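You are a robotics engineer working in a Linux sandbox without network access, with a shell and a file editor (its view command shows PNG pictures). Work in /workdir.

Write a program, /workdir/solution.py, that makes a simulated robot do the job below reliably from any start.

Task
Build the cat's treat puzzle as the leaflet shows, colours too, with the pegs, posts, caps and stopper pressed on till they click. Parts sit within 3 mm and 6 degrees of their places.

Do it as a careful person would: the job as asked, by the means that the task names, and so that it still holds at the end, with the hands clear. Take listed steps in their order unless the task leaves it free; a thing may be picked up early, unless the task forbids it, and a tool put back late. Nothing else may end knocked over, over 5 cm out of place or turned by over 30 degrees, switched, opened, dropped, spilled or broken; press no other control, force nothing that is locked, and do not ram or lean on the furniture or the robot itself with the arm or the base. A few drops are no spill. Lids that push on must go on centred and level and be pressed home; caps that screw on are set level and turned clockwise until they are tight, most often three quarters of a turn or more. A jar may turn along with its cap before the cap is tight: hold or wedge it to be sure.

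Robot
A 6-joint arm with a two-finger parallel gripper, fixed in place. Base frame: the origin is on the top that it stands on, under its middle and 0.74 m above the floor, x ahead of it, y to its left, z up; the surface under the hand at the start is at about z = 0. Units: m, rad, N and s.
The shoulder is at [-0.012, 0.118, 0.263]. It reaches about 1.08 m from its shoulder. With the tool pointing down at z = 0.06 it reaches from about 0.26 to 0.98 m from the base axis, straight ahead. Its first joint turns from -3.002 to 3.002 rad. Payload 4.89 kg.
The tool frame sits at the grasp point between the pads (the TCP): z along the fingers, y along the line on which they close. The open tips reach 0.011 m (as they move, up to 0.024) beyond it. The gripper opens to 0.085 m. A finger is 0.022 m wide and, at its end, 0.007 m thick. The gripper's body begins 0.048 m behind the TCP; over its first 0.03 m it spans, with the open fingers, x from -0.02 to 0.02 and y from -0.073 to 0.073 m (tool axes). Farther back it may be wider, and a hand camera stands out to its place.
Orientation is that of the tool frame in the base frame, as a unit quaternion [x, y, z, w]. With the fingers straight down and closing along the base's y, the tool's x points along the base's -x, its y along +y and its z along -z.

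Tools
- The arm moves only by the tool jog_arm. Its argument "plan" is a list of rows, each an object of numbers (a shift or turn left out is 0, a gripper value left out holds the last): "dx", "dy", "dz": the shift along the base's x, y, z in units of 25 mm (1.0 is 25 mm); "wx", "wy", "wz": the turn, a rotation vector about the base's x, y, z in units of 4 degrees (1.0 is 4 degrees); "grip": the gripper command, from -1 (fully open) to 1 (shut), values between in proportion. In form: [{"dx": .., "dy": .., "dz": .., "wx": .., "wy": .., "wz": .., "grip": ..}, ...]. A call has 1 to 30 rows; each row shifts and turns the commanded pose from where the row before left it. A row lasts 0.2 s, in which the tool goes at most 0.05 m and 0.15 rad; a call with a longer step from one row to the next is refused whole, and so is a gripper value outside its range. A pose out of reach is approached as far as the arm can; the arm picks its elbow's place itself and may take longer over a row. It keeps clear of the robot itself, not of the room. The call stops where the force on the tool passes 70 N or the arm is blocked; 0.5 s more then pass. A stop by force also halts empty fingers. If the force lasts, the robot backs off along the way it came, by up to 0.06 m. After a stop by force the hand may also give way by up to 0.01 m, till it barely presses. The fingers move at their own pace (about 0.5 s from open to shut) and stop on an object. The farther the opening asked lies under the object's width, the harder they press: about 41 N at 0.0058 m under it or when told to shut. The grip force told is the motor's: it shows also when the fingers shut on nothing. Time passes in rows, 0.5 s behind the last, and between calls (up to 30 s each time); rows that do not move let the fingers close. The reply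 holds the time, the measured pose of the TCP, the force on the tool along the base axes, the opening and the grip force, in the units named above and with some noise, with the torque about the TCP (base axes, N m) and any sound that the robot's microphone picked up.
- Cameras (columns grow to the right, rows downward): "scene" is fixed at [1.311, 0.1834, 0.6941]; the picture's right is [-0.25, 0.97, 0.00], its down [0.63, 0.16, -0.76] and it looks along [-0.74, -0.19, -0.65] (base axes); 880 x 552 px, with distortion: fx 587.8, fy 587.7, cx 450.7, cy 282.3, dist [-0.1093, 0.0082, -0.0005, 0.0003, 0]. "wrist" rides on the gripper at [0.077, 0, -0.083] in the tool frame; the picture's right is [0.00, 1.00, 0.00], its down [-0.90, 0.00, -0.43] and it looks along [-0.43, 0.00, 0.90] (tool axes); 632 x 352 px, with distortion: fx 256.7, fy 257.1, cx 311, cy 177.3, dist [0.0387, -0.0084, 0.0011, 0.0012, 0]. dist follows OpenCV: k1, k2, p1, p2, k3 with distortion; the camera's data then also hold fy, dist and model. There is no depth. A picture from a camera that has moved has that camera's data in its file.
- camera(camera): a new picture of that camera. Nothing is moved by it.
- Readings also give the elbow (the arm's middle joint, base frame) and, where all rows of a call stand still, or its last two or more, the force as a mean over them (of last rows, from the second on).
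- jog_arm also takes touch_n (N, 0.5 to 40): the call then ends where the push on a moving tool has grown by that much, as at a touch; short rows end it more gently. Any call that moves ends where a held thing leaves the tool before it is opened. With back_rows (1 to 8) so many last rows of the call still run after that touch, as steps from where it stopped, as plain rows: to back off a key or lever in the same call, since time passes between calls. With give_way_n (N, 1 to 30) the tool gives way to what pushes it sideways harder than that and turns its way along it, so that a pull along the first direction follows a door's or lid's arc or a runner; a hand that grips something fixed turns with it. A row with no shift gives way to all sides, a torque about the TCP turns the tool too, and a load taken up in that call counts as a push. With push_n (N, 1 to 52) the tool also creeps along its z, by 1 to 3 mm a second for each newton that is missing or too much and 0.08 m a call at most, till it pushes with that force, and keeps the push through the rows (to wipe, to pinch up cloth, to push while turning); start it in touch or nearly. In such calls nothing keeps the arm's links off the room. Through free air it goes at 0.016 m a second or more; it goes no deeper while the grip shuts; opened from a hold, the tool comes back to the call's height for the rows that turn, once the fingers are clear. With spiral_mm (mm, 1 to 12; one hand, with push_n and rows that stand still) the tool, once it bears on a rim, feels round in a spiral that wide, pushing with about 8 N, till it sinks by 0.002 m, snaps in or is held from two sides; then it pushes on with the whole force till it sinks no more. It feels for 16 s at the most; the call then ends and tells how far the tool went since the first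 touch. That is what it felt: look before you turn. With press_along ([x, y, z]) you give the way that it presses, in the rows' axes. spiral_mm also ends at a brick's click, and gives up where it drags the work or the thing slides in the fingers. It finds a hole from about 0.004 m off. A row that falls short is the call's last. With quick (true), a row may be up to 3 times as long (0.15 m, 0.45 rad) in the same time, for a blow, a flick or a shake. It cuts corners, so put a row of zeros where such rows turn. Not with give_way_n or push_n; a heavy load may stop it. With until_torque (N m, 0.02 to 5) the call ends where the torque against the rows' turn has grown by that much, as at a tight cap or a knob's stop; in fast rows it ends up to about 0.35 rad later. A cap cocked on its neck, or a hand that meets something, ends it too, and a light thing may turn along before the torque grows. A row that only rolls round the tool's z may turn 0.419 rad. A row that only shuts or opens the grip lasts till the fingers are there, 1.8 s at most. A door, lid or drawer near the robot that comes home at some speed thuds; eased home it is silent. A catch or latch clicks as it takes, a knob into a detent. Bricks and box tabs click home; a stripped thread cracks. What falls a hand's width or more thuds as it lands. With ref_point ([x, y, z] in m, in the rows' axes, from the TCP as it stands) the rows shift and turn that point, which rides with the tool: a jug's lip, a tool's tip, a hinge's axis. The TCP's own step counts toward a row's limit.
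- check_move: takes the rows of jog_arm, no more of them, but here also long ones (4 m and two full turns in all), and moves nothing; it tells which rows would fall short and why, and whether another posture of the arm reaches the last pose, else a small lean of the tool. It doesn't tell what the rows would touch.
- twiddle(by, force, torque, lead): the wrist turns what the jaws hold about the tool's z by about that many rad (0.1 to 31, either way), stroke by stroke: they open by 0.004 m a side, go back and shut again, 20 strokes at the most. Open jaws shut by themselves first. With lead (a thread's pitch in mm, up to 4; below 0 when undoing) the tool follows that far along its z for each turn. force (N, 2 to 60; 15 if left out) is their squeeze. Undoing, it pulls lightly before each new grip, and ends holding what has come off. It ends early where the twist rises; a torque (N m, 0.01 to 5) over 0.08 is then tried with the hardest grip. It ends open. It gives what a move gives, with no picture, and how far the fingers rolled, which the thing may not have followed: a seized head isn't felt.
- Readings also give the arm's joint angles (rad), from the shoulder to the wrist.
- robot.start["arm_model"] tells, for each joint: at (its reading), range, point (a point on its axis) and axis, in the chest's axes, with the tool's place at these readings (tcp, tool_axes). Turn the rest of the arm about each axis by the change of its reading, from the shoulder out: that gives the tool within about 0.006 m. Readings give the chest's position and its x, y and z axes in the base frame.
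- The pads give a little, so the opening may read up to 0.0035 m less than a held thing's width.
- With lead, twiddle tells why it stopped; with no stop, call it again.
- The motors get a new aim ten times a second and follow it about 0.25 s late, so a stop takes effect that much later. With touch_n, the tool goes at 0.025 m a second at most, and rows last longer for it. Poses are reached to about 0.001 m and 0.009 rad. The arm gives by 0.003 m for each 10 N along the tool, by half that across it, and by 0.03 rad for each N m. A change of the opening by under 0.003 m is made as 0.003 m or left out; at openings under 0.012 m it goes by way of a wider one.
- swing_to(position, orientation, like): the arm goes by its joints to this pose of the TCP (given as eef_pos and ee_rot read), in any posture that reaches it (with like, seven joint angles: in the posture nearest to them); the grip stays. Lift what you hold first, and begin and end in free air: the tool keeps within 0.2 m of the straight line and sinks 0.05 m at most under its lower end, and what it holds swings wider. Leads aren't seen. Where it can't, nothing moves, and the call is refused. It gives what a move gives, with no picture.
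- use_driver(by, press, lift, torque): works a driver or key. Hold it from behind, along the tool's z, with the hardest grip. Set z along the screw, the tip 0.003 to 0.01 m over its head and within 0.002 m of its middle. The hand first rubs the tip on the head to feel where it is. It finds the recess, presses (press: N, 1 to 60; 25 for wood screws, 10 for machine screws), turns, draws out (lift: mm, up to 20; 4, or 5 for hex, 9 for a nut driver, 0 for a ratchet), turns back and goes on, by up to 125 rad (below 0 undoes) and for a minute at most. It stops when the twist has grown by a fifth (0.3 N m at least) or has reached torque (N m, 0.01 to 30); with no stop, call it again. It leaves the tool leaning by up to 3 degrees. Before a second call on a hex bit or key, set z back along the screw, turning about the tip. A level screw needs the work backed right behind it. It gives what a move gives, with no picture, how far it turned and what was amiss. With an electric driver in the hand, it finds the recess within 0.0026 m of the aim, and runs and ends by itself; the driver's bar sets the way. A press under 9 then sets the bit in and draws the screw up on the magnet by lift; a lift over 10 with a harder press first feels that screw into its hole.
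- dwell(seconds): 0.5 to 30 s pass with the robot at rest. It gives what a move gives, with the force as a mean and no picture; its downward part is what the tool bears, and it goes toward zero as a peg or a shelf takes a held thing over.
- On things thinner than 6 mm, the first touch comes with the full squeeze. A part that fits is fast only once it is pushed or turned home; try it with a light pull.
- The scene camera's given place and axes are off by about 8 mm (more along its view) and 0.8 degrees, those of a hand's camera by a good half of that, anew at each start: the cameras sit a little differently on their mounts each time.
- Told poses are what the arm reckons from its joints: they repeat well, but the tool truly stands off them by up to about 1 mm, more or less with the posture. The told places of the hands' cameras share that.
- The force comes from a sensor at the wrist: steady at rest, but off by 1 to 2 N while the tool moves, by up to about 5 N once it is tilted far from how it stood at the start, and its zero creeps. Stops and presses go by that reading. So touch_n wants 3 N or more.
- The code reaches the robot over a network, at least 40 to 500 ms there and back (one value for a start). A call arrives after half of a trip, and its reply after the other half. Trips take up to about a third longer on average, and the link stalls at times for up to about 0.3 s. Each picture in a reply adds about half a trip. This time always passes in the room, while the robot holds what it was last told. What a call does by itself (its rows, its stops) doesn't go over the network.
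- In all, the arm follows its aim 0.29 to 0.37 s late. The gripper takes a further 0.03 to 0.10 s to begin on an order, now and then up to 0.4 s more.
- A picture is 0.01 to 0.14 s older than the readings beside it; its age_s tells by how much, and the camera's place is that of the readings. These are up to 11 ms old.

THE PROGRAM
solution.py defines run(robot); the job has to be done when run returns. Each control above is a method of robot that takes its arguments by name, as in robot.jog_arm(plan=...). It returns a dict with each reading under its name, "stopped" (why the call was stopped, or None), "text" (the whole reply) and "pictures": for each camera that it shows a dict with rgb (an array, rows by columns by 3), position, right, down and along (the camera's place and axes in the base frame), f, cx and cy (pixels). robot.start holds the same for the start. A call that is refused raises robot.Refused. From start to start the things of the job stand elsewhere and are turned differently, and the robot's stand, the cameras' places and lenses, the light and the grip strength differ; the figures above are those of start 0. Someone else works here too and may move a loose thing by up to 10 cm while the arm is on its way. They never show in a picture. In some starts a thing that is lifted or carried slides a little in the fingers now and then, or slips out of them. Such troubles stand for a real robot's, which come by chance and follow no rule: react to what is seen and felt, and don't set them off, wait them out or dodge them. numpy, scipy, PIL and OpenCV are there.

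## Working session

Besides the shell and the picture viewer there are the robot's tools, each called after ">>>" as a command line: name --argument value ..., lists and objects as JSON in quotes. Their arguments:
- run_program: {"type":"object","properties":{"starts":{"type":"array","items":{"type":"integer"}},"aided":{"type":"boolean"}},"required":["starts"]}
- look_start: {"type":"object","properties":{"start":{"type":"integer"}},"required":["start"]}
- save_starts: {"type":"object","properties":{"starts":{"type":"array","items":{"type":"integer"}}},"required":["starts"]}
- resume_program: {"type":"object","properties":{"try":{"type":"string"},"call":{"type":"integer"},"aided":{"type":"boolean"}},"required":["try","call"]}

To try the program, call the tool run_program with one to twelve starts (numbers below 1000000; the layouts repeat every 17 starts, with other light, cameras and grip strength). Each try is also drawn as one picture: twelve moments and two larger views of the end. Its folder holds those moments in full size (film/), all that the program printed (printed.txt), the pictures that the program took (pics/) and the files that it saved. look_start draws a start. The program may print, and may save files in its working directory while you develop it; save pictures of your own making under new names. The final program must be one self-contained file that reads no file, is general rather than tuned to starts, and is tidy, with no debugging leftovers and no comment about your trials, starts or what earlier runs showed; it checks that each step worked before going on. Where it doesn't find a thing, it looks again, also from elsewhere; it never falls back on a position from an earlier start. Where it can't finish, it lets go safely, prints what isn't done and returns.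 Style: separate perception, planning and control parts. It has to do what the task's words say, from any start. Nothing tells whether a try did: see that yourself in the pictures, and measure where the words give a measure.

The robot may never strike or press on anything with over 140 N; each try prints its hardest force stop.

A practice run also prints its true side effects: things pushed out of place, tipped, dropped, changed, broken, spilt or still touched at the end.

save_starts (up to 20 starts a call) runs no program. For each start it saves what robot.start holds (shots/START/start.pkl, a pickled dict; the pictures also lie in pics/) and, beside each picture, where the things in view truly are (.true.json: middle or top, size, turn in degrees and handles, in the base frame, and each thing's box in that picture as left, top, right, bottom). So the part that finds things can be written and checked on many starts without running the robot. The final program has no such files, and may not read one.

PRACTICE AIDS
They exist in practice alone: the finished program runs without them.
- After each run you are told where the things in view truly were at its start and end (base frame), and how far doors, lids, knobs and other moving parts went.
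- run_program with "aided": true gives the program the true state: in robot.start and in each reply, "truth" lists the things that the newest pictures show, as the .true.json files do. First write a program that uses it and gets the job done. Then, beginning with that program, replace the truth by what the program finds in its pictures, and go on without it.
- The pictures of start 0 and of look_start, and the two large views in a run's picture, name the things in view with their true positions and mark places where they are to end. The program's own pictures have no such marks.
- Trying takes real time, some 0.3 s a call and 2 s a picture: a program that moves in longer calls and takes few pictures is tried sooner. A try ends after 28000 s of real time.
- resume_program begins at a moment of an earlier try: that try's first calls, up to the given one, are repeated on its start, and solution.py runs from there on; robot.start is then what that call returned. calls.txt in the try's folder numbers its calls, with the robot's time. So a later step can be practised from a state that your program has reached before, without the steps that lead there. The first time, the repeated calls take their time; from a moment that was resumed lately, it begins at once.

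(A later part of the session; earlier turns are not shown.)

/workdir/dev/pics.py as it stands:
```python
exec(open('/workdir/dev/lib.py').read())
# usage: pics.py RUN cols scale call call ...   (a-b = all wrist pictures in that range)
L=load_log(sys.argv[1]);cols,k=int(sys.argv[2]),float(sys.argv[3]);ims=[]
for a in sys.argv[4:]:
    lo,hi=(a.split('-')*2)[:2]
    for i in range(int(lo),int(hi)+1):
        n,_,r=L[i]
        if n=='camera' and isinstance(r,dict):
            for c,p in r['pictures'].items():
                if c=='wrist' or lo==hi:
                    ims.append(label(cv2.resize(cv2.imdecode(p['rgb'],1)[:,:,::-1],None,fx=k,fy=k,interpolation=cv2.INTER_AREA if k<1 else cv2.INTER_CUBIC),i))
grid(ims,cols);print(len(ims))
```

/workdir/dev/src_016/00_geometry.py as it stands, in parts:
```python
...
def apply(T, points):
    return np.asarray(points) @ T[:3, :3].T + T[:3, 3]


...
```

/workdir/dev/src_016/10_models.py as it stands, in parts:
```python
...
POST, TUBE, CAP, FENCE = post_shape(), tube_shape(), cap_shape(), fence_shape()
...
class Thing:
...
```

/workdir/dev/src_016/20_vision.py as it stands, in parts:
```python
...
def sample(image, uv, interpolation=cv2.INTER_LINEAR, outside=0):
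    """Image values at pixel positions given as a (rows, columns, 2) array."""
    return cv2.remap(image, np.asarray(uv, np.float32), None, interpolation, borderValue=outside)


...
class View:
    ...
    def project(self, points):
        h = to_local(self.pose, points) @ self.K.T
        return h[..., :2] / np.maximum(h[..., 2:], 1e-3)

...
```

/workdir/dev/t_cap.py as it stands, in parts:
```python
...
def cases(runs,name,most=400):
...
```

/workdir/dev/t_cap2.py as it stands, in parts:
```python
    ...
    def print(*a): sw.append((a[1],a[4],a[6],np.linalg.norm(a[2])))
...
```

```bash
cd /workdir && export OMP_NUM_THREADS=1; cat > dev/t_cap3.py <<'EOF'
exec(open('/workdir/dev/t_cap.py').read())
for tag,a,b,V in cases(sorted(glob.glob('runs/016_start*')),'cap',280):
    p=Thing(CAP,b['part'][1]);s=''
    for v in V[:3]:
        h=sample(v.hsv,v.project(apply(p.pose,CAP.core))[None],cv2.INTER_NEAREST)[0]
        s+=' | h%3.0f s%.2f-%.2f v%.2f-%.2f'%(np.median(h[:,0]),*np.percentile(h[:,1],(30,70)),*np.percentile(h[:,2],(30,70)))
    print(tag,s)
EOF
python dev/t_cap3.py;  python dev/pics.py runs/016_start15 4 0.62 177-194
```

```text
_start0:128  | h233 s0.01-0.02 v0.53-0.57 | h227 s0.03-0.04 v0.73-0.78
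_start0:154  | h226 s0.01-0.02 v0.52-0.55 | h233 s0.03-0.03 v0.67-0.72
_start1:135  | h221 s0.03-0.04 v0.58-0.62 | h219 s0.04-0.10 v0.66-0.76
_start1:165  | h207 s0.01-0.03 v0.49-0.53 | h215 s0.06-0.07 v0.68-0.86
start10:126  | h231 s0.02-0.03 v0.55-0.58 | h238 s0.03-0.03 v0.65-0.67
start10:153  | h248 s0.02-0.03 v0.50-0.52 | h247 s0.03-0.03 v0.63-0.65
start13:135  | h132 s0.03-0.12 v0.21-0.27 | h221 s0.04-0.05 v0.52-0.61
start13:170  | h229 s0.03-0.04 v0.38-0.45 | h104 s0.02-0.06 v0.22-0.25
start15:135  | h223 s0.08-0.10 v0.81-0.87 | h215 s0.06-0.09 v0.22-0.49 | h220 s0.06-0.11 v0.45-0.58
start15:145  | h 84 s0.03-0.07 v0.36-0.39 | h219 s0.06-0.08 v0.59-0.62 | h214 s0.06-0.09 v0.52-0.54
start15:200  | h145 s0.12-0.13 v0.62-0.72 | h149 s0.09-0.14 v0.25-0.81 | h 64 s0.15-0.45 v0.20-0.43
start15:206  | h146 s0.12-0.15 v0.24-0.64 | h143 s0.12-0.14 v0.74-0.80 | h146 s0.07-0.09 v0.37-0.84
start15:213  | h221 s0.07-0.08 v0.48-0.79 | h211 s0.06-0.08 v0.29-0.50 | h166 s0.05-0.11 v0.19-0.32
start15:240  | h141 s0.11-0.13 v0.54-0.60 | h153 s0.08-0.10 v0.62-0.73 | h136 s0.08-0.13 v0.35-0.65
start15:266  | h140 s0.11-0.13 v0.59-0.66 | h150 s0.08-0.10 v0.50-0.72 | h142 s0.11-0.13 v0.50-0.62
start15:273  | h216 s0.04-0.08 v0.56-0.64 | h218 s0.06-0.12 v0.43-0.60 | h214 s0.06-0.09 v0.43-0.66
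start16:134  | h220 s0.05-0.06 v0.97-1.01 | h180 s0.03-0.05 v0.55-0.60 | h213 s0.03-0.05 v0.75-0.80
start16:183  | h213 s0.03-0.05 v0.73-0.78 | h216 s0.05-0.06 v0.77-0.82
start16:202  | h197 s0.02-0.04 v0.47-0.58 | h151 s0.03-0.14 v0.49-0.64 | h216 s0.05-0.06 v0.73-0.84
_start2:139  | h 95 s0.02-0.13 v0.16-0.29 | h207 s0.02-0.05 v0.24-0.30
_start2:156  | h 36 s0.28-0.29 v1.31-1.37 | h 37 s0.24-0.25 v1.56-1.58 | h 38 s0.24-0.25 v1.58-1.59
_start2:161  | h227 s0.02-0.04 v0.78-0.89 | h221 s0.02-0.04 v0.52-0.59
_start2:194  | h159 s0.01-0.04 v0.58-0.62 | h226 s0.03-0.06 v0.76-0.81 | h222 s0.04-0.07 v0.66-0.78
_start2:208  | h222 s0.03-0.03 v0.75-0.83 | h223 s0.03-0.03 v0.75-0.77 | h 38 s0.04-0.25 v0.36-0.40
_start7:133  | h225 s0.02-0.03 v0.90-0.96 | h221 s0.05-0.05 v0.60-0.64
_start7:146  | h 37 s0.26-0.29 v1.04-1.20 | h 38 s0.29-0.31 v0.88-1.11
_start7:153  | h209 s0.03-0.08 v0.31-0.35 | h223 s0.04-0.06 v0.54-0.59 | h212 s0.11-0.14 v0.26-0.30
_start7:184  | h218 s0.03-0.04 v0.68-0.73 | h216 s0.03-0.05 v0.61-0.75
8
```

View /workdir/dev/z.png

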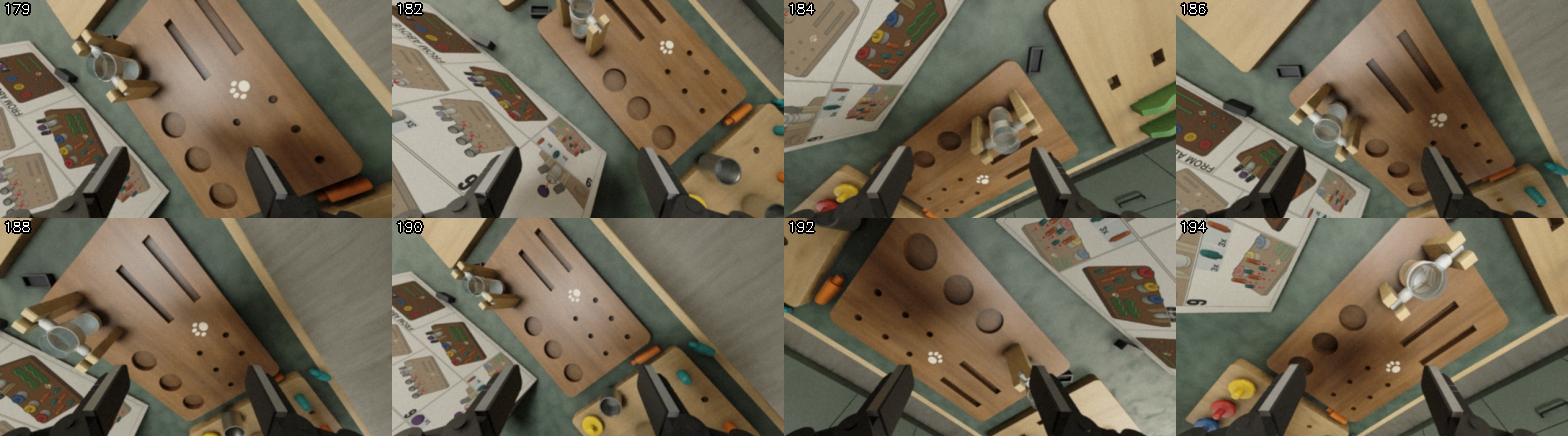

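```bash
cd /workdir && wc -l src/*.py && cat dev/build.sh && cat dev/sub.py
```

```text
   103 src/00_geometry.py
   439 src/10_models.py
   406 src/20_vision.py
   234 src/30_finding.py
   254 src/40_motion.py
   288 src/50_grasps.py
   205 src/60_control.py
   248 src/70_survey.py
   411 src/80_build.py
  2588 total
cd /workdir
if [ $# -eq 0 ]; then cat src/*.py | grep -v '# DEV$' > solution.py; else cat src/*.py > solution.py; fi
for h in "$@"; do cat dev/$h.py >> solution.py; done
python -c "import ast;ast.parse(open('/workdir/solution.py').read())" && wc -l solution.py
def sub(path, old, new, count=1):
    path='/workdir/src/'+path
    s=open(path).read()
    assert s.count(old)==count, (path, old[:70], s.count(old))
    open(path,'w').write(s.replace(old,new))
def between(path, start, end, new):
    path='/workdir/src/'+path
    s=open(path).read()
    assert s.count(start)==1, (path, start, s.count(start))
    i=s.index(start); j=s.index(end,i+len(start)) if end else len(s)
    open(path,'w').write(s[:i]+new+s[j:])
```

```bash
cd /workdir && cat src/00_geometry.py src/10_models.py
```

```text
"""Builds the cat's treat puzzle as its leaflet shows.

The file has five parts: geometry, models of the things, perception, planning and control.
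Lengths are in metres unless they are multiplied by MM; poses are 4x4 matrices in the base frame.
"""
import functools
import itertools
from dataclasses import dataclass, field

import cv2
import numpy as np
from scipy import ndimage
from scipy.spatial.transform import Rotation

# ======================================================================================
# Geometry
# ======================================================================================

MM = 1e-3
DEG = np.pi / 180
X, Y, Z = np.eye(3)


def unit(v):
    v = np.asarray(v, float)
    return v / np.maximum(np.linalg.norm(v, axis=-1, keepdims=True), 1e-12)


def rot(vector):
    """Rotation matrix of a rotation vector."""
    return cv2.Rodrigues(np.asarray(vector, float))[0]


def rotvec(matrix):
    return Rotation.from_matrix(matrix).as_rotvec()


def pose(position=(0, 0, 0), rotation=None):
    T = np.eye(4)
    T[:3, 3] = position
    if rotation is not None:
        T[:3, :3] = rotation
    return T


def flat_pose(x, y, z, yaw):
    return pose((x, y, z), rot(Z * yaw))


def inverse(T):
    return pose(-T[:3, :3].T @ T[:3, 3], T[:3, :3].T)


def apply(T, points):
    return np.asarray(points) @ T[:3, :3].T + T[:3, 3]


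def to_local(T, points):
    return (np.asarray(points) - T[:3, 3]) @ T[:3, :3]


def shifted(T, shift):
    return pose(T[:3, 3] + shift, T[:3, :3])


def yaw_of(T):
    return np.arctan2(T[1, 0], T[0, 0])


def wrap(angle):
    return (angle + np.pi) % (2 * np.pi) - np.pi


def angle_between(a, b):
    return np.arccos(np.clip(unit(a) @ unit(b), -1, 1))


def swing(a, b):
    """The smallest rotation that takes direction a to direction b."""
    axis = np.cross(a, b)
    if np.linalg.norm(axis) < 1e-9:
        axis = np.cross(a, X if abs(unit(a)[0]) < 0.9 else Y)
    return rot(unit(axis) * angle_between(a, b))


def gap(A, B):
    """Distance and angle between two poses."""
    cosine = (np.trace(A[:3, :3].T @ B[:3, :3]) - 1) / 2
    return np.linalg.norm(A[:3, 3] - B[:3, 3]), np.arccos(np.clip(cosine, -1, 1))


def square_grid(half, step):
    """Points in a square of the plane z = 0 around the origin."""
    count = int(half / step + 1e-6)
    s = np.arange(-count, count + 1) * step
    return np.c_[np.repeat(s, len(s)), np.tile(s, len(s)), np.zeros(len(s) ** 2)]


def lattice(low, high, step):
    """Points at equal steps in a box, laid out from its middle."""
    middle, counts = np.add(low, high) / 2, (np.subtract(high, low) / 2 / step + 1e-6).astype(int)
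    return middle + (np.indices(2 * counts + 1).reshape(3, -1).T - counts) * step


# ======================================================================================
# Models of the things (outlines are given in mm; a part's origin is the middle of its foot)
# ======================================================================================

@dataclass
class Edges:
    """Sample points on edges, with their directions and the normals of the two faces that meet there."""
    points: np.ndarray
    tangents: np.ndarray
    first: np.ndarray
    second: np.ndarray
    crease: np.ndarray          # how well the edge shows when both faces are in view

    def __getitem__(self, pick):
        return Edges(*(a[pick] for a in vars(self).values()))

    def moved(self, T):
        R = T[:3, :3].T
        return Edges(apply(T, self.points), self.tangents @ R, self.first @ R, self.second @ R, self.crease)

    @staticmethod
    def of(points, tangents, first, second, crease=1.0):
        shape = np.shape(points)
        return Edges(*(np.broadcast_to(a, shape) for a in (points, tangents, first, second)),
                     np.broadcast_to(crease, shape[:1]))

    @staticmethod
    def joined(pieces):
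        return Edges(*(np.concatenate(a) for a in zip(*(vars(p).values() for p in pieces))))


def rectangle(width, length, centre=(0, 0), radius=0.0):
    """Counter-clockwise outline of a rectangle with rounded corners."""
    corners = []
    for k, (a, b) in enumerate(((1, 1), (-1, 1), (-1, -1), (1, -1))):
        for t in (k + (np.linspace(0, 1, 5) if radius else np.zeros(1))) * np.pi / 2:
            corners.append((a * (width / 2 - radius) + radius * np.cos(t), b * (length / 2 - radius) + radius * np.sin(t)))
    return np.array(corners) + centre


def circle(radius, centre=(0, 0), count=24):
    t = np.arange(count) * 2 * np.pi / count
    return np.c_[np.cos(t), np.sin(t)] * radius / np.cos(np.pi / count) + centre


def sides_of(outline):
    """Directions, outward normals and lengths of a counter-clockwise outline's sides."""
    step = np.roll(outline, -1, axis=0) - outline
    along = unit(step)
    return along, np.c_[along[:, 1], -along[:, 0]], np.linalg.norm(step, axis=1)


def spread(length, spacing):
    count = max(1, round(length / spacing))
    return (np.arange(count) + 0.5) * length / count


def walk(outline, spacing):
    """Evenly spaced points along an outline, with directions and outward normals, in the plane z = 0."""
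    along, out, length = sides_of(outline)
    ends = np.cumsum(length)
    s = spread(ends[-1], spacing)
    side = np.searchsorted(ends, s)
    points = outline[side] + along[side] * (s - ends[side] + length[side])[:, None]
    return [np.c_[a, np.zeros(len(s))] for a in (points, along[side], out[side])]


def outline_distance(outline, points):
    """Signed distance of 2D points from an outline (negative inside)."""
    nearest = np.full(len(points), np.inf)
    inside = np.zeros(len(points), bool)
    for a, b in zip(outline, np.roll(outline, -1, axis=0)):
        side, offset = b - a, points - a
        share = np.clip(offset @ side / (side @ side), 0, 1)
        nearest = np.minimum(nearest, np.linalg.norm(offset - share[:, None] * side, axis=1))
        if side[1]:
            inside ^= ((offset[:, 1] >= 0) != (points[:, 1] >= b[1])) & (offset[:, 0] < offset[:, 1] * side[0] / side[1])
    return np.where(inside, -nearest, nearest)


def corners(low, high):
    return np.array(list(itertools.product(*zip(low, high))))


def box_distance(points, low, high):
    excess = np.maximum(low - points, points - high)
    return np.linalg.norm(np.maximum(excess, 0), axis=-1) + np.minimum(excess.max(axis=-1), 0)


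def box_hides(points, eye, low, high):
    """Whether the box lies between each point and the eye."""
    ray = eye - points
    ray = np.where(np.abs(ray) < 1e-9, 1e-9, ray)
    a, b = (low - points) / ray, (high - points) / ray
    enter, leave = np.minimum(a, b).max(axis=-1), np.maximum(a, b).min(axis=-1)
    return (enter < leave) & (leave > 0) & (enter < 1)


ACROSS_X = pose(rotation=np.c_[Y, Z, X])
ACROSS_Y = pose(rotation=np.c_[X, Z, -Y])


class Prism:
    """An outline drawn out along the z axis of its frame, perhaps with a pocket (a Prism) in its lower face."""

    def __init__(self, outline, low, high, frame=np.eye(4), pocket=None):
        self.outline, self.low, self.high = np.array(outline) * MM, low * MM, high * MM
        self.frame, self.pocket = frame, pocket

    def distance(self, points):
        p = to_local(self.frame, points)
        d = np.c_[outline_distance(self.outline, p[:, :2]), np.maximum(self.low - p[:, 2], p[:, 2] - self.high)]
        d = np.linalg.norm(np.maximum(d, 0), axis=1) + np.minimum(d.max(axis=1), 0)
        return np.maximum(d, -self.pocket.distance(p)) if self.pocket else d

    def edges(self, spacing):
        points, along, out = walk(self.outline, spacing)
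        pieces = [Edges.of(points + Z * self.low, along, out, -Z), Edges.of(points + Z * self.high, along, out, Z)]
        if self.pocket:
            points, along, _ = walk(self.pocket.outline, spacing)
            pieces.append(Edges.of(points + Z * self.low, along, -Z, -Z, 3.0))
        normals = np.c_[sides_of(self.outline)[1], np.zeros(len(self.outline))]
        heights = self.low + spread(self.high - self.low, spacing)
        for k, corner in enumerate(self.outline):
            if normals[k - 1] @ normals[k] < 0.8:
                pieces.append(Edges.of(np.r_[corner, 0] + np.outer(heights, Z), Z, normals[k - 1], normals[k]))
        return Edges.joined(pieces).moved(self.frame)


class Lathe:
    """A counter-clockwise (radius, height) profile turned about the z axis of its frame."""

    def __init__(self, profile, frame=np.eye(4)):
        self.profile, self.frame = np.array(profile, float) * MM, frame
        along, out, length = sides_of(self.profile)
        rows = [np.r_[self.profile[k] + s * along[k], along[k], out[k]] for k in range(len(length))
                if out[k, 0] > 0.3 for s in spread(length[k], 2.5 * MM)]
        self.flank = np.array(rows)

    def distance(self, points):
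        p = to_local(self.frame, points)
        mirrored = np.where(self.profile[:, :1] > 0, self.profile, self.profile - (1, 0))
        return outline_distance(mirrored, np.c_[np.hypot(p[:, 0], p[:, 1]), p[:, 2]])

    @staticmethod
    def _turned(rz, angle):
        rz = np.broadcast_to(rz, (len(angle), 2))
        return np.c_[rz[:, 0] * np.cos(angle), rz[:, 0] * np.sin(angle), rz[:, 1]]

    def edges(self, spacing):
        out = sides_of(self.profile)[1]
        pieces = []
        for k, corner in enumerate(self.profile):
            if corner[0] > 0:
                t = spread(2 * np.pi, spacing / corner[0])
                pieces.append(Edges.of(self._turned(corner, t), self._turned((1, 0), t + np.pi / 2),
                                       self._turned(out[k - 1], t), self._turned(out[k], t),
                                       float(out[k - 1] @ out[k] < 0.4)))
        return Edges.joined(pieces).moved(self.frame)

    def limbs(self, eye):
        """The lines along which the round flanks turn away from the eye."""
        e, f = to_local(self.frame, eye), self.flank
        cosine = (f[:, 0] - f[:, 5] * (e[2] - f[:, 1]) / f[:, 4]) / max(np.hypot(e[0], e[1]), 1e-6)
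        f, opening = f[np.abs(cosine) < 1], np.arccos(cosine[np.abs(cosine) < 1])
        f, t = np.r_[f, f], np.arctan2(e[1], e[0]) + np.r_[opening, -opening]
        normal = self._turned(f[:, 4:], t)
        return Edges.of(self._turned(f[:, :2], t), self._turned(f[:, 2:4], t), normal, normal).moved(self.frame)


@dataclass(eq=False)
class Pinch:
    """A place where the pads can hold a part: a patch in the plane midway between them (mm)."""
    line: np.ndarray            # along which the pads close
    width: float
    low: tuple                  # the patch's corners
    high: tuple
    penalty: float = 0.0


class PartShape:
    """A loose part: its solids, colour and symmetry, the ways to hold it, and the tilts (degrees) that it is put down
    in and that it rests in on a level face."""
    MARGIN = 8 * MM

    def __init__(self, name, size, colour, solids, pinches, is_round, tilts, rests=(0, 180), clear=(), crease=0.5, clarity=1.0):
        self.name, self.colour, self.pinches, self.is_round = name, colour, pinches, is_round
        self.tilts, self.rests, self.clarity = tilts, np.array(rests) * DEG, clarity
        self.spins = [flat_pose(0, 0, 0, turn * DEG) for turn in range(0, 360, 15 if is_round else 180)]
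        self.high = np.array(size) * MM * (0.5, 0.5, 1)
        self.low = self.high * (-1, -1, 0)
        self.centre = (self.low + self.high) / 2
        self.radius = np.linalg.norm(self.high - self.centre)
        self.origin = self.low - self.MARGIN
        counts = np.ceil((self.high + self.MARGIN - self.origin) / MM).astype(int) + 1
        grid = np.indices(counts).reshape(3, -1).T * MM + self.origin
        opaque = np.min([s.distance(grid) for s in solids], axis=0)
        whole = np.min([opaque] + [s.distance(grid) for s in clear], axis=0)
        self.field = whole.reshape(counts).astype(np.float32)
        self.opaque = (opaque < -0.75 * MM).reshape(counts)
        self.lathes = [s for s in (*solids, *clear) if isinstance(s, Lathe)]
        edges = Edges.joined([s.edges(2.5 * MM) for s in (*solids, *clear)])
        self.edges = edges[self.distance(edges.points + unit(edges.first + edges.second) * MM) > 0.3 * MM]
        self.edges.crease = self.edges.crease * crease
        self.core = self._scattered(grid[opaque < -1.2 * MM], 24)
        self.surface = grid[np.abs(whole) < 0.55 * MM]
        self.skin = np.r_[self._scattered(self.surface, 120), self.edges.points[::2]]

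    @staticmethod
    def _scattered(points, count):
        chosen, nearest = [], np.linalg.norm(points - points.mean(axis=0), axis=1)
        for _ in range(count):
            chosen.append(points[nearest.argmax()])
            nearest = np.minimum(nearest, np.linalg.norm(points - chosen[-1], axis=1))
        return np.array(chosen)

    def distance(self, points):
        near = np.clip(points, self.origin, self.high + self.MARGIN)
        inner = ndimage.map_coordinates(self.field, ((near - self.origin) / MM).T, order=1, mode="nearest")
        return inner + np.linalg.norm(points - near, axis=1) * 0.8

    def hides(self, points, eye):
        hidden = box_hides(points, eye, self.low, self.high)
        start = points[hidden]
        ray = unit(eye - start)
        first = np.maximum(((self.centre - start) * ray).sum(axis=1) - self.radius, MM)
        steps = first[:, None] + np.arange(0, 2 * self.radius, 1.3 * MM)
        cell = ((start - self.origin)[:, None] + steps[..., None] * ray[:, None]) / MM + 0.5
        cell = np.clip(cell.astype(int), 0, np.array(self.opaque.shape) - 1)
        hidden[hidden] = self.opaque[cell[..., 0], cell[..., 1], cell[..., 2]].any(axis=1)
        return hidden

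    def visible_edges(self, eye):
        """Points, directions and weights of the edges that an eye (in the part's frame) sees."""
        edges = Edges.joined([self.edges] + [lathe.limbs(eye) for lathe in self.lathes])
        sight = unit(eye - edges.points)
        a, b = (edges.first * sight).sum(axis=1), (edges.second * sight).sum(axis=1)
        weight = np.where(np.minimum(a, b) < 0.01, 1.0, edges.crease)
        keep = np.flatnonzero((np.maximum(a, b) > -0.01) & (weight > 0)
                              & (np.abs((edges.tangents * sight).sum(axis=1)) < 0.97))
        keep = keep[~self.hides(edges.points[keep], eye)]
        return edges.points[keep], edges.tangents[keep], weight[keep]

    def lowest(self, rotation):
        """Height of the lowest point over the origin when the part is turned so."""
        return (self.skin @ rotation[2]).min()


class SlabShape:
    """A plate whose top face bears lines: the board, a tray or the leaflet."""
    is_round, clarity = False, 1.0

    def __init__(self, name, size, colour, outlines, spacing, frame=np.eye(4), plain_sides=False):
        self.name, self.colour, self.frame, self.plain_sides = name, colour, frame, plain_sides
        self.high = np.array(size) * MM * (0.5, 0.5, 1)
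        self.low = self.high * (-1, -1, 0)
        self.centre = apply(frame, (self.low + self.high) / 2)
        self.radius = np.linalg.norm(self.high - self.low) / 2
        lines = [walk(o * MM, min(spacing * MM, sides_of(o * MM)[2].sum() / 16)) for o in outlines]
        self.points = apply(frame, np.concatenate([line[0] for line in lines]) + Z * self.high[2])
        self.tangents = np.concatenate([line[1] for line in lines]) @ frame[:3, :3].T
        inner = itertools.product(np.linspace(-0.9, 0.9, 7), np.linspace(-0.9, 0.9, 5), [1])
        self.core = apply(frame, np.array(list(inner)) * self.high)
        self.surface = apply(frame, square_grid(1, 0.02) * self.high + Z * self.high[2])
        self.outline = np.c_[outlines[0] * MM, np.full(len(outlines[0]), self.high[2])]

    def distance(self, points):
        return box_distance(to_local(self.frame, points), self.low, self.high)

    def hides(self, points, eye):
        return box_hides(to_local(self.frame, points), to_local(self.frame, eye), self.low + MM, self.high - MM)

    def visible_edges(self, eye):
        count = len(self.points) if to_local(self.frame, eye)[2] > 0.03 else 0
        points, tangents, weight = self.points[:count], self.tangents[:count], np.ones(count)
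        if self.plain_sides:
            facing = ((eye - points) * np.cross(tangents, Z)).sum(axis=1) > 0
            return (np.r_[points, points[facing] * (1, 1, 0)], np.r_[tangents, tangents[facing]],
                    np.r_[np.where(facing, 0.5, 1.0), 0.5 * weight[facing]])
        return points, tangents, weight


def peg_shape(name, colour, height, lying_tilt):
    profile = [(0, 0), (3.4, 0), (4.8, 1.5), (4.8, 12), (9, 12), (9, 24), (7.05, height - 3), (6.2, height - 0.9), (4.4, height),
               (0, height)]
    pinches = [Pinch(Y, 18, (0, 0, 13), (0, 0, height - 4))]
    pinches += [Pinch(line, height, (-3, -3, height / 2), (3, 3, height / 2), 1.0) for line in (Z, -Z)]
    return PartShape(name, (18, 18, height), colour, [Lathe(profile)], pinches, True, (90,), (0, lying_tilt))


def cover_shape(colour):
    profile = [(0, 0), (17.2, 0), (17.2, 7), (22, 7), (22, 11.2), (21.2, 12), (7, 12), (7, 24.8), (5.8, 26), (0, 26)]
    pinches = [Pinch(Y, 14, (0, 0, 13), (0, 0, 25)), Pinch(Y, 44, (0, 0, 7), (0, 0, 12), 2.5)]
    return PartShape(colour + " cover", (44, 44, 26), colour, [Lathe(profile)], pinches, True, (0, 25, 50, 135, 180))


def post_shape():
    outline = [(-10, 0), (10, 0), (10, 14), (15, 14), (15, 90), (4.5, 90), (4.5, 72), (-4.5, 72), (-4.5, 90), (-15, 90),
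               (-15, 14), (-10, 14)]
    pinches = [Pinch(X, 12, (0, -15, 45), (0, 15, 74)), Pinch(Y, 30, (-6, 0, 45), (6, 0, 85), 1.0)]
    return PartShape("post", (12, 30, 90), None, [Prism(outline, -6, 6, ACROSS_X)], pinches, False, (0, 90), crease=0.7)


def tube_shape():
    axle = [(0, 15), (6, 15), (6, 28), (3.5, 28), (3.5, 41), (0, 41)]
    solids = [Lathe([(0, 0), (16, 0), (16, 8), (0, 8)]), Lathe([(13, 40), (16.2, 40), (16.2, 52), (13, 52)])]
    solids += [Lathe(axle, flat_pose(0, 0, 46 * MM, turn) @ ACROSS_X) for turn in (0, np.pi)]
    wall = Lathe([(13, 8), (16, 8), (16, 64), (13, 64)])
    pinches = [Pinch(Y, 32.4, (0, 0, 38), (0, 0, 63)), Pinch(X, 32.4, (0, 0, 2), (0, 0, 34), 2.0),
               Pinch(X, 32.4, (0, 0, 54), (0, 0, 63), 2.0)]
    return PartShape("tube", (82, 33, 64), "white", solids, pinches, False, (0, 20, 90), clear=[wall], crease=0.7, clarity=0.8)


def cap_shape():
    block = Prism(rectangle(19, 37), 0, 13.4, pocket=Prism(rectangle(12.6, 30.6), -9, 10))
    pinches = [Pinch(Y, 37, (-9.5, 0, 0), (9.5, 0, 13.4)), Pinch(X, 19, (0, -18.5, 0), (0, 18.5, 13.4), 1.5)]
    return PartShape("cap", (19, 37, 13.4), "black", [block], pinches, False, (0, 25, 90, 180), crease=0.2)


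def fence_shape():
    crest = [(x, 36 + 4 * np.cos(x * 3 * np.pi / 64)) for x in np.linspace(64, -64, 25)]
    outline = [(-64, 12), (-50, 12), (-50, 0), (50, 0), (50, 12), (64, 12)] + crest
    return PartShape("fence", (128, 12, 40), "green", [Prism(outline, -6, 6, ACROSS_Y)],
                     [Pinch(Y, 12, (-30, 0, 13), (30, 0, 36))], False, (0,))


POST, TUBE, CAP, FENCE = post_shape(), tube_shape(), cap_shape(), fence_shape()
STOPPER = PartShape("stopper", (32, 32, 17), "purple",
                    [Lathe([(0, 0), (12.6, 0), (12.6, 7), (16, 7), (16, 15.8), (14.8, 17), (0, 17)])],
                    [Pinch(Y, 32, (0, 0, 7), (0, 0, 16))], True, (0, 25, 50, 70, 180))
CUP = PartShape("cup", (42, 42, 34), None, [Lathe([(0, 0), (20.7, 0), (21, 34), (18.3, 34), (18.3, 3), (0, 3)])],
                [Pinch(Y, 42, (0, 0, 3), (0, 0, 34))], True, (0, 25, 90, 180), (0, 90, 180), crease=0.8, clarity=0.9)
COVERS = {colour: cover_shape(colour) for colour in ("red", "yellow", "blue")}
PEGS = {"orange": peg_shape("tall peg", "orange", 60, 93.4), "teal": peg_shape("short peg", "teal", 40, 90)}
KIT = {POST: 2, TUBE: 1, CAP: 2, STOPPER: 1, CUP: 3, FENCE: 2, **dict.fromkeys(COVERS.values(), 1),
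       **dict.fromkeys(PEGS.values(), 3)}

# Places on the board, mm from its middle.
WELLS = [(-128, 62), (-62, 62), (4, 62)]
MORTISES, SPINNER = [(70, 56), (140, 56)], (105, 56)
SLOTS = [(78, -26), (78, -78)]
PEG_HOLES = [(x, y) for y in (-22, -76) for x in (-138, -92, -46)]
BOARD = SlabShape("board", (340, 220, 22), "wood",
                  [rectangle(340, 220, radius=14)] + [circle(21.5, c) for c in WELLS]
                  + [rectangle(12.6, 20.6, c) for c in MORTISES] + [rectangle(101, 12.9, c) for c in SLOTS]
                  + [circle(5.2, c, 16) for c in PEG_HOLES], 8)
TRAY = SlabShape("tray", (210, 280, 18), "wood", [rectangle(210, 280, radius=10)], 8, plain_sides=True)

# The leaflet's origin is the middle of its lower edge; PLAN is its picture of the board from above.
PLAN_CENTRE, PLAN_SCALE = np.array([124.5, -106]), 0.312
PLAN_OUTLINE = rectangle(340 * PLAN_SCALE, 220 * PLAN_SCALE, radius=4)
PLAN = SlabShape("plan", (340 * PLAN_SCALE, 220 * PLAN_SCALE, 0), None, [PLAN_OUTLINE], 3)
LEAFLET = SlabShape("leaflet", (424, 300, 3), "paper",
                    [rectangle(424, 300), PLAN_OUTLINE + PLAN_CENTRE, rectangle(408, 88, (0, -13)), rectangle(204, 176, (0, 31))],
                    12, pose(rotation=rot(X * 60 * DEG)) @ pose((0, 0.15, -3 * MM)))


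@dataclass(eq=False)
class Place:
    """Where a part belongs on the board."""
    shape: PartShape
    spot: tuple                 # its foot when it is home, mm
    depth: float                # how far it goes in, mm
    clicks: bool = False
    bases: tuple = ()           # the places of the parts that it sits on
    catch: float = 3.6          # once it is this near to home (mm) it is in its hole, though it may not have clicked

    @property
    def pose(self):
        return pose(np.array(self.spot) * MM)

    def __str__(self):
        return f"the {self.shape.name} at ({self.spot[0]}, {self.spot[1]}) mm on the board"


def leaflet_steps(cover_colours, peg_colours):
    """The places in the order of the leaflet's steps; within a step the order is free."""
    posts = [Place(POST, (*xy, 8), 14, True) for xy in MORTISES]
    tube = Place(TUBE, (*SPINNER, 37.3), 21, False, tuple(posts))
    caps = [Place(CAP, (*post.spot[:2], 90), 8, True, (post, tube)) for post in posts]
    cups = [Place(CUP, (*xy, 10), 12) for xy in WELLS]
    return [posts, [tube], caps, [Place(STOPPER, (*SPINNER, 94.3), 7, True, (tube,))], cups,
            [Place(COVERS[colour], (*cup.spot[:2], 37), 7, False, (cup,)) for colour, cup in zip(cover_colours, cups)],
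            [Place(FENCE, (*xy, 10), 12) for xy in SLOTS],
            [Place(PEGS[colour], (*xy, 10), 12, True, catch=8) for colour, xy in zip(peg_colours, PEG_HOLES)]]


@dataclass(eq=False)
class Thing:
    shape: object
    pose: np.ndarray
    score: float = 0.0          # the share of it that pictures confirmed
    evidence: float = 0.0       # how much of the pictures it explained
    seen: float = 0.0           # how many of its edge points they could show

    @property
    def centre(self):
        return apply(self.pose, self.shape.centre)

    @property
    def tilt(self):
        return angle_between(self.pose[:3, 2], Z)

    def distance(self, points):
        return self.shape.distance(to_local(self.pose, points))

    def hides(self, points, eye):
        return self.shape.hides(to_local(self.pose, points), to_local(self.pose, eye))


def tip_reach(opening):
    """How far the fingertips reach beyond the TCP at an opening; the fingers swing on links."""
    link = 57.15 * MM
    return 24 * MM - link + np.sqrt(link ** 2 - (opening / 2 - 6 * MM) ** 2)


@functools.lru_cache(maxsize=None)
def hand_boxes(opening):
    """The hand as boxes (low corner, high corner) in the tool frame; the first two are the pads."""
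    w, tip = opening / MM / 2, tip_reach(opening) / MM
    finger = [((-11, w, tip - 37.5), (11, w + 7, tip)),
              ((-8, w + 7, tip - 12), (8, w + 11.5, tip - 2)),
              ((-9, w + 7, tip - 40), (9, w + 14, tip - 12)),
              ((-18, w, tip - 54), (18, w + 33, tip - 38)),
              ((-19.5, w / 2, -66), (19.5, w + 33, tip - 52)),
              ((-19.5, 0, -98), (19.5, 73, -58))]
    boxes = []
    for low, high in finger:
        boxes += [(low, high), ((low[0], -high[1], low[2]), (high[0], -low[1], high[2]))]
    boxes += [((-18, -25, -100), (18, 25, -48)), ((-36, -36, -150), (36, 36, -98)),
              ((-56, -17, -118), (-30, 17, -81)), ((61, -15, -118), (98, 15, -80)), ((36, -6, -126), (62, 6, -104))]
    return np.array(boxes) * MM


# The robot's stand: its plate, its pole and the arm's foot, as boxes.
STAND = np.array([((-0.14, -0.235, 0), (0.15, 0.145, 0.105)), ((-0.125, -0.205, 0), (-0.055, -0.135, 1.0)),
                  ((-0.005, -0.065, 0), (0.125, 0.065, 0.33))])
POLE, POLE_RADIUS = np.array([-0.09, -0.17]), 0.026
```

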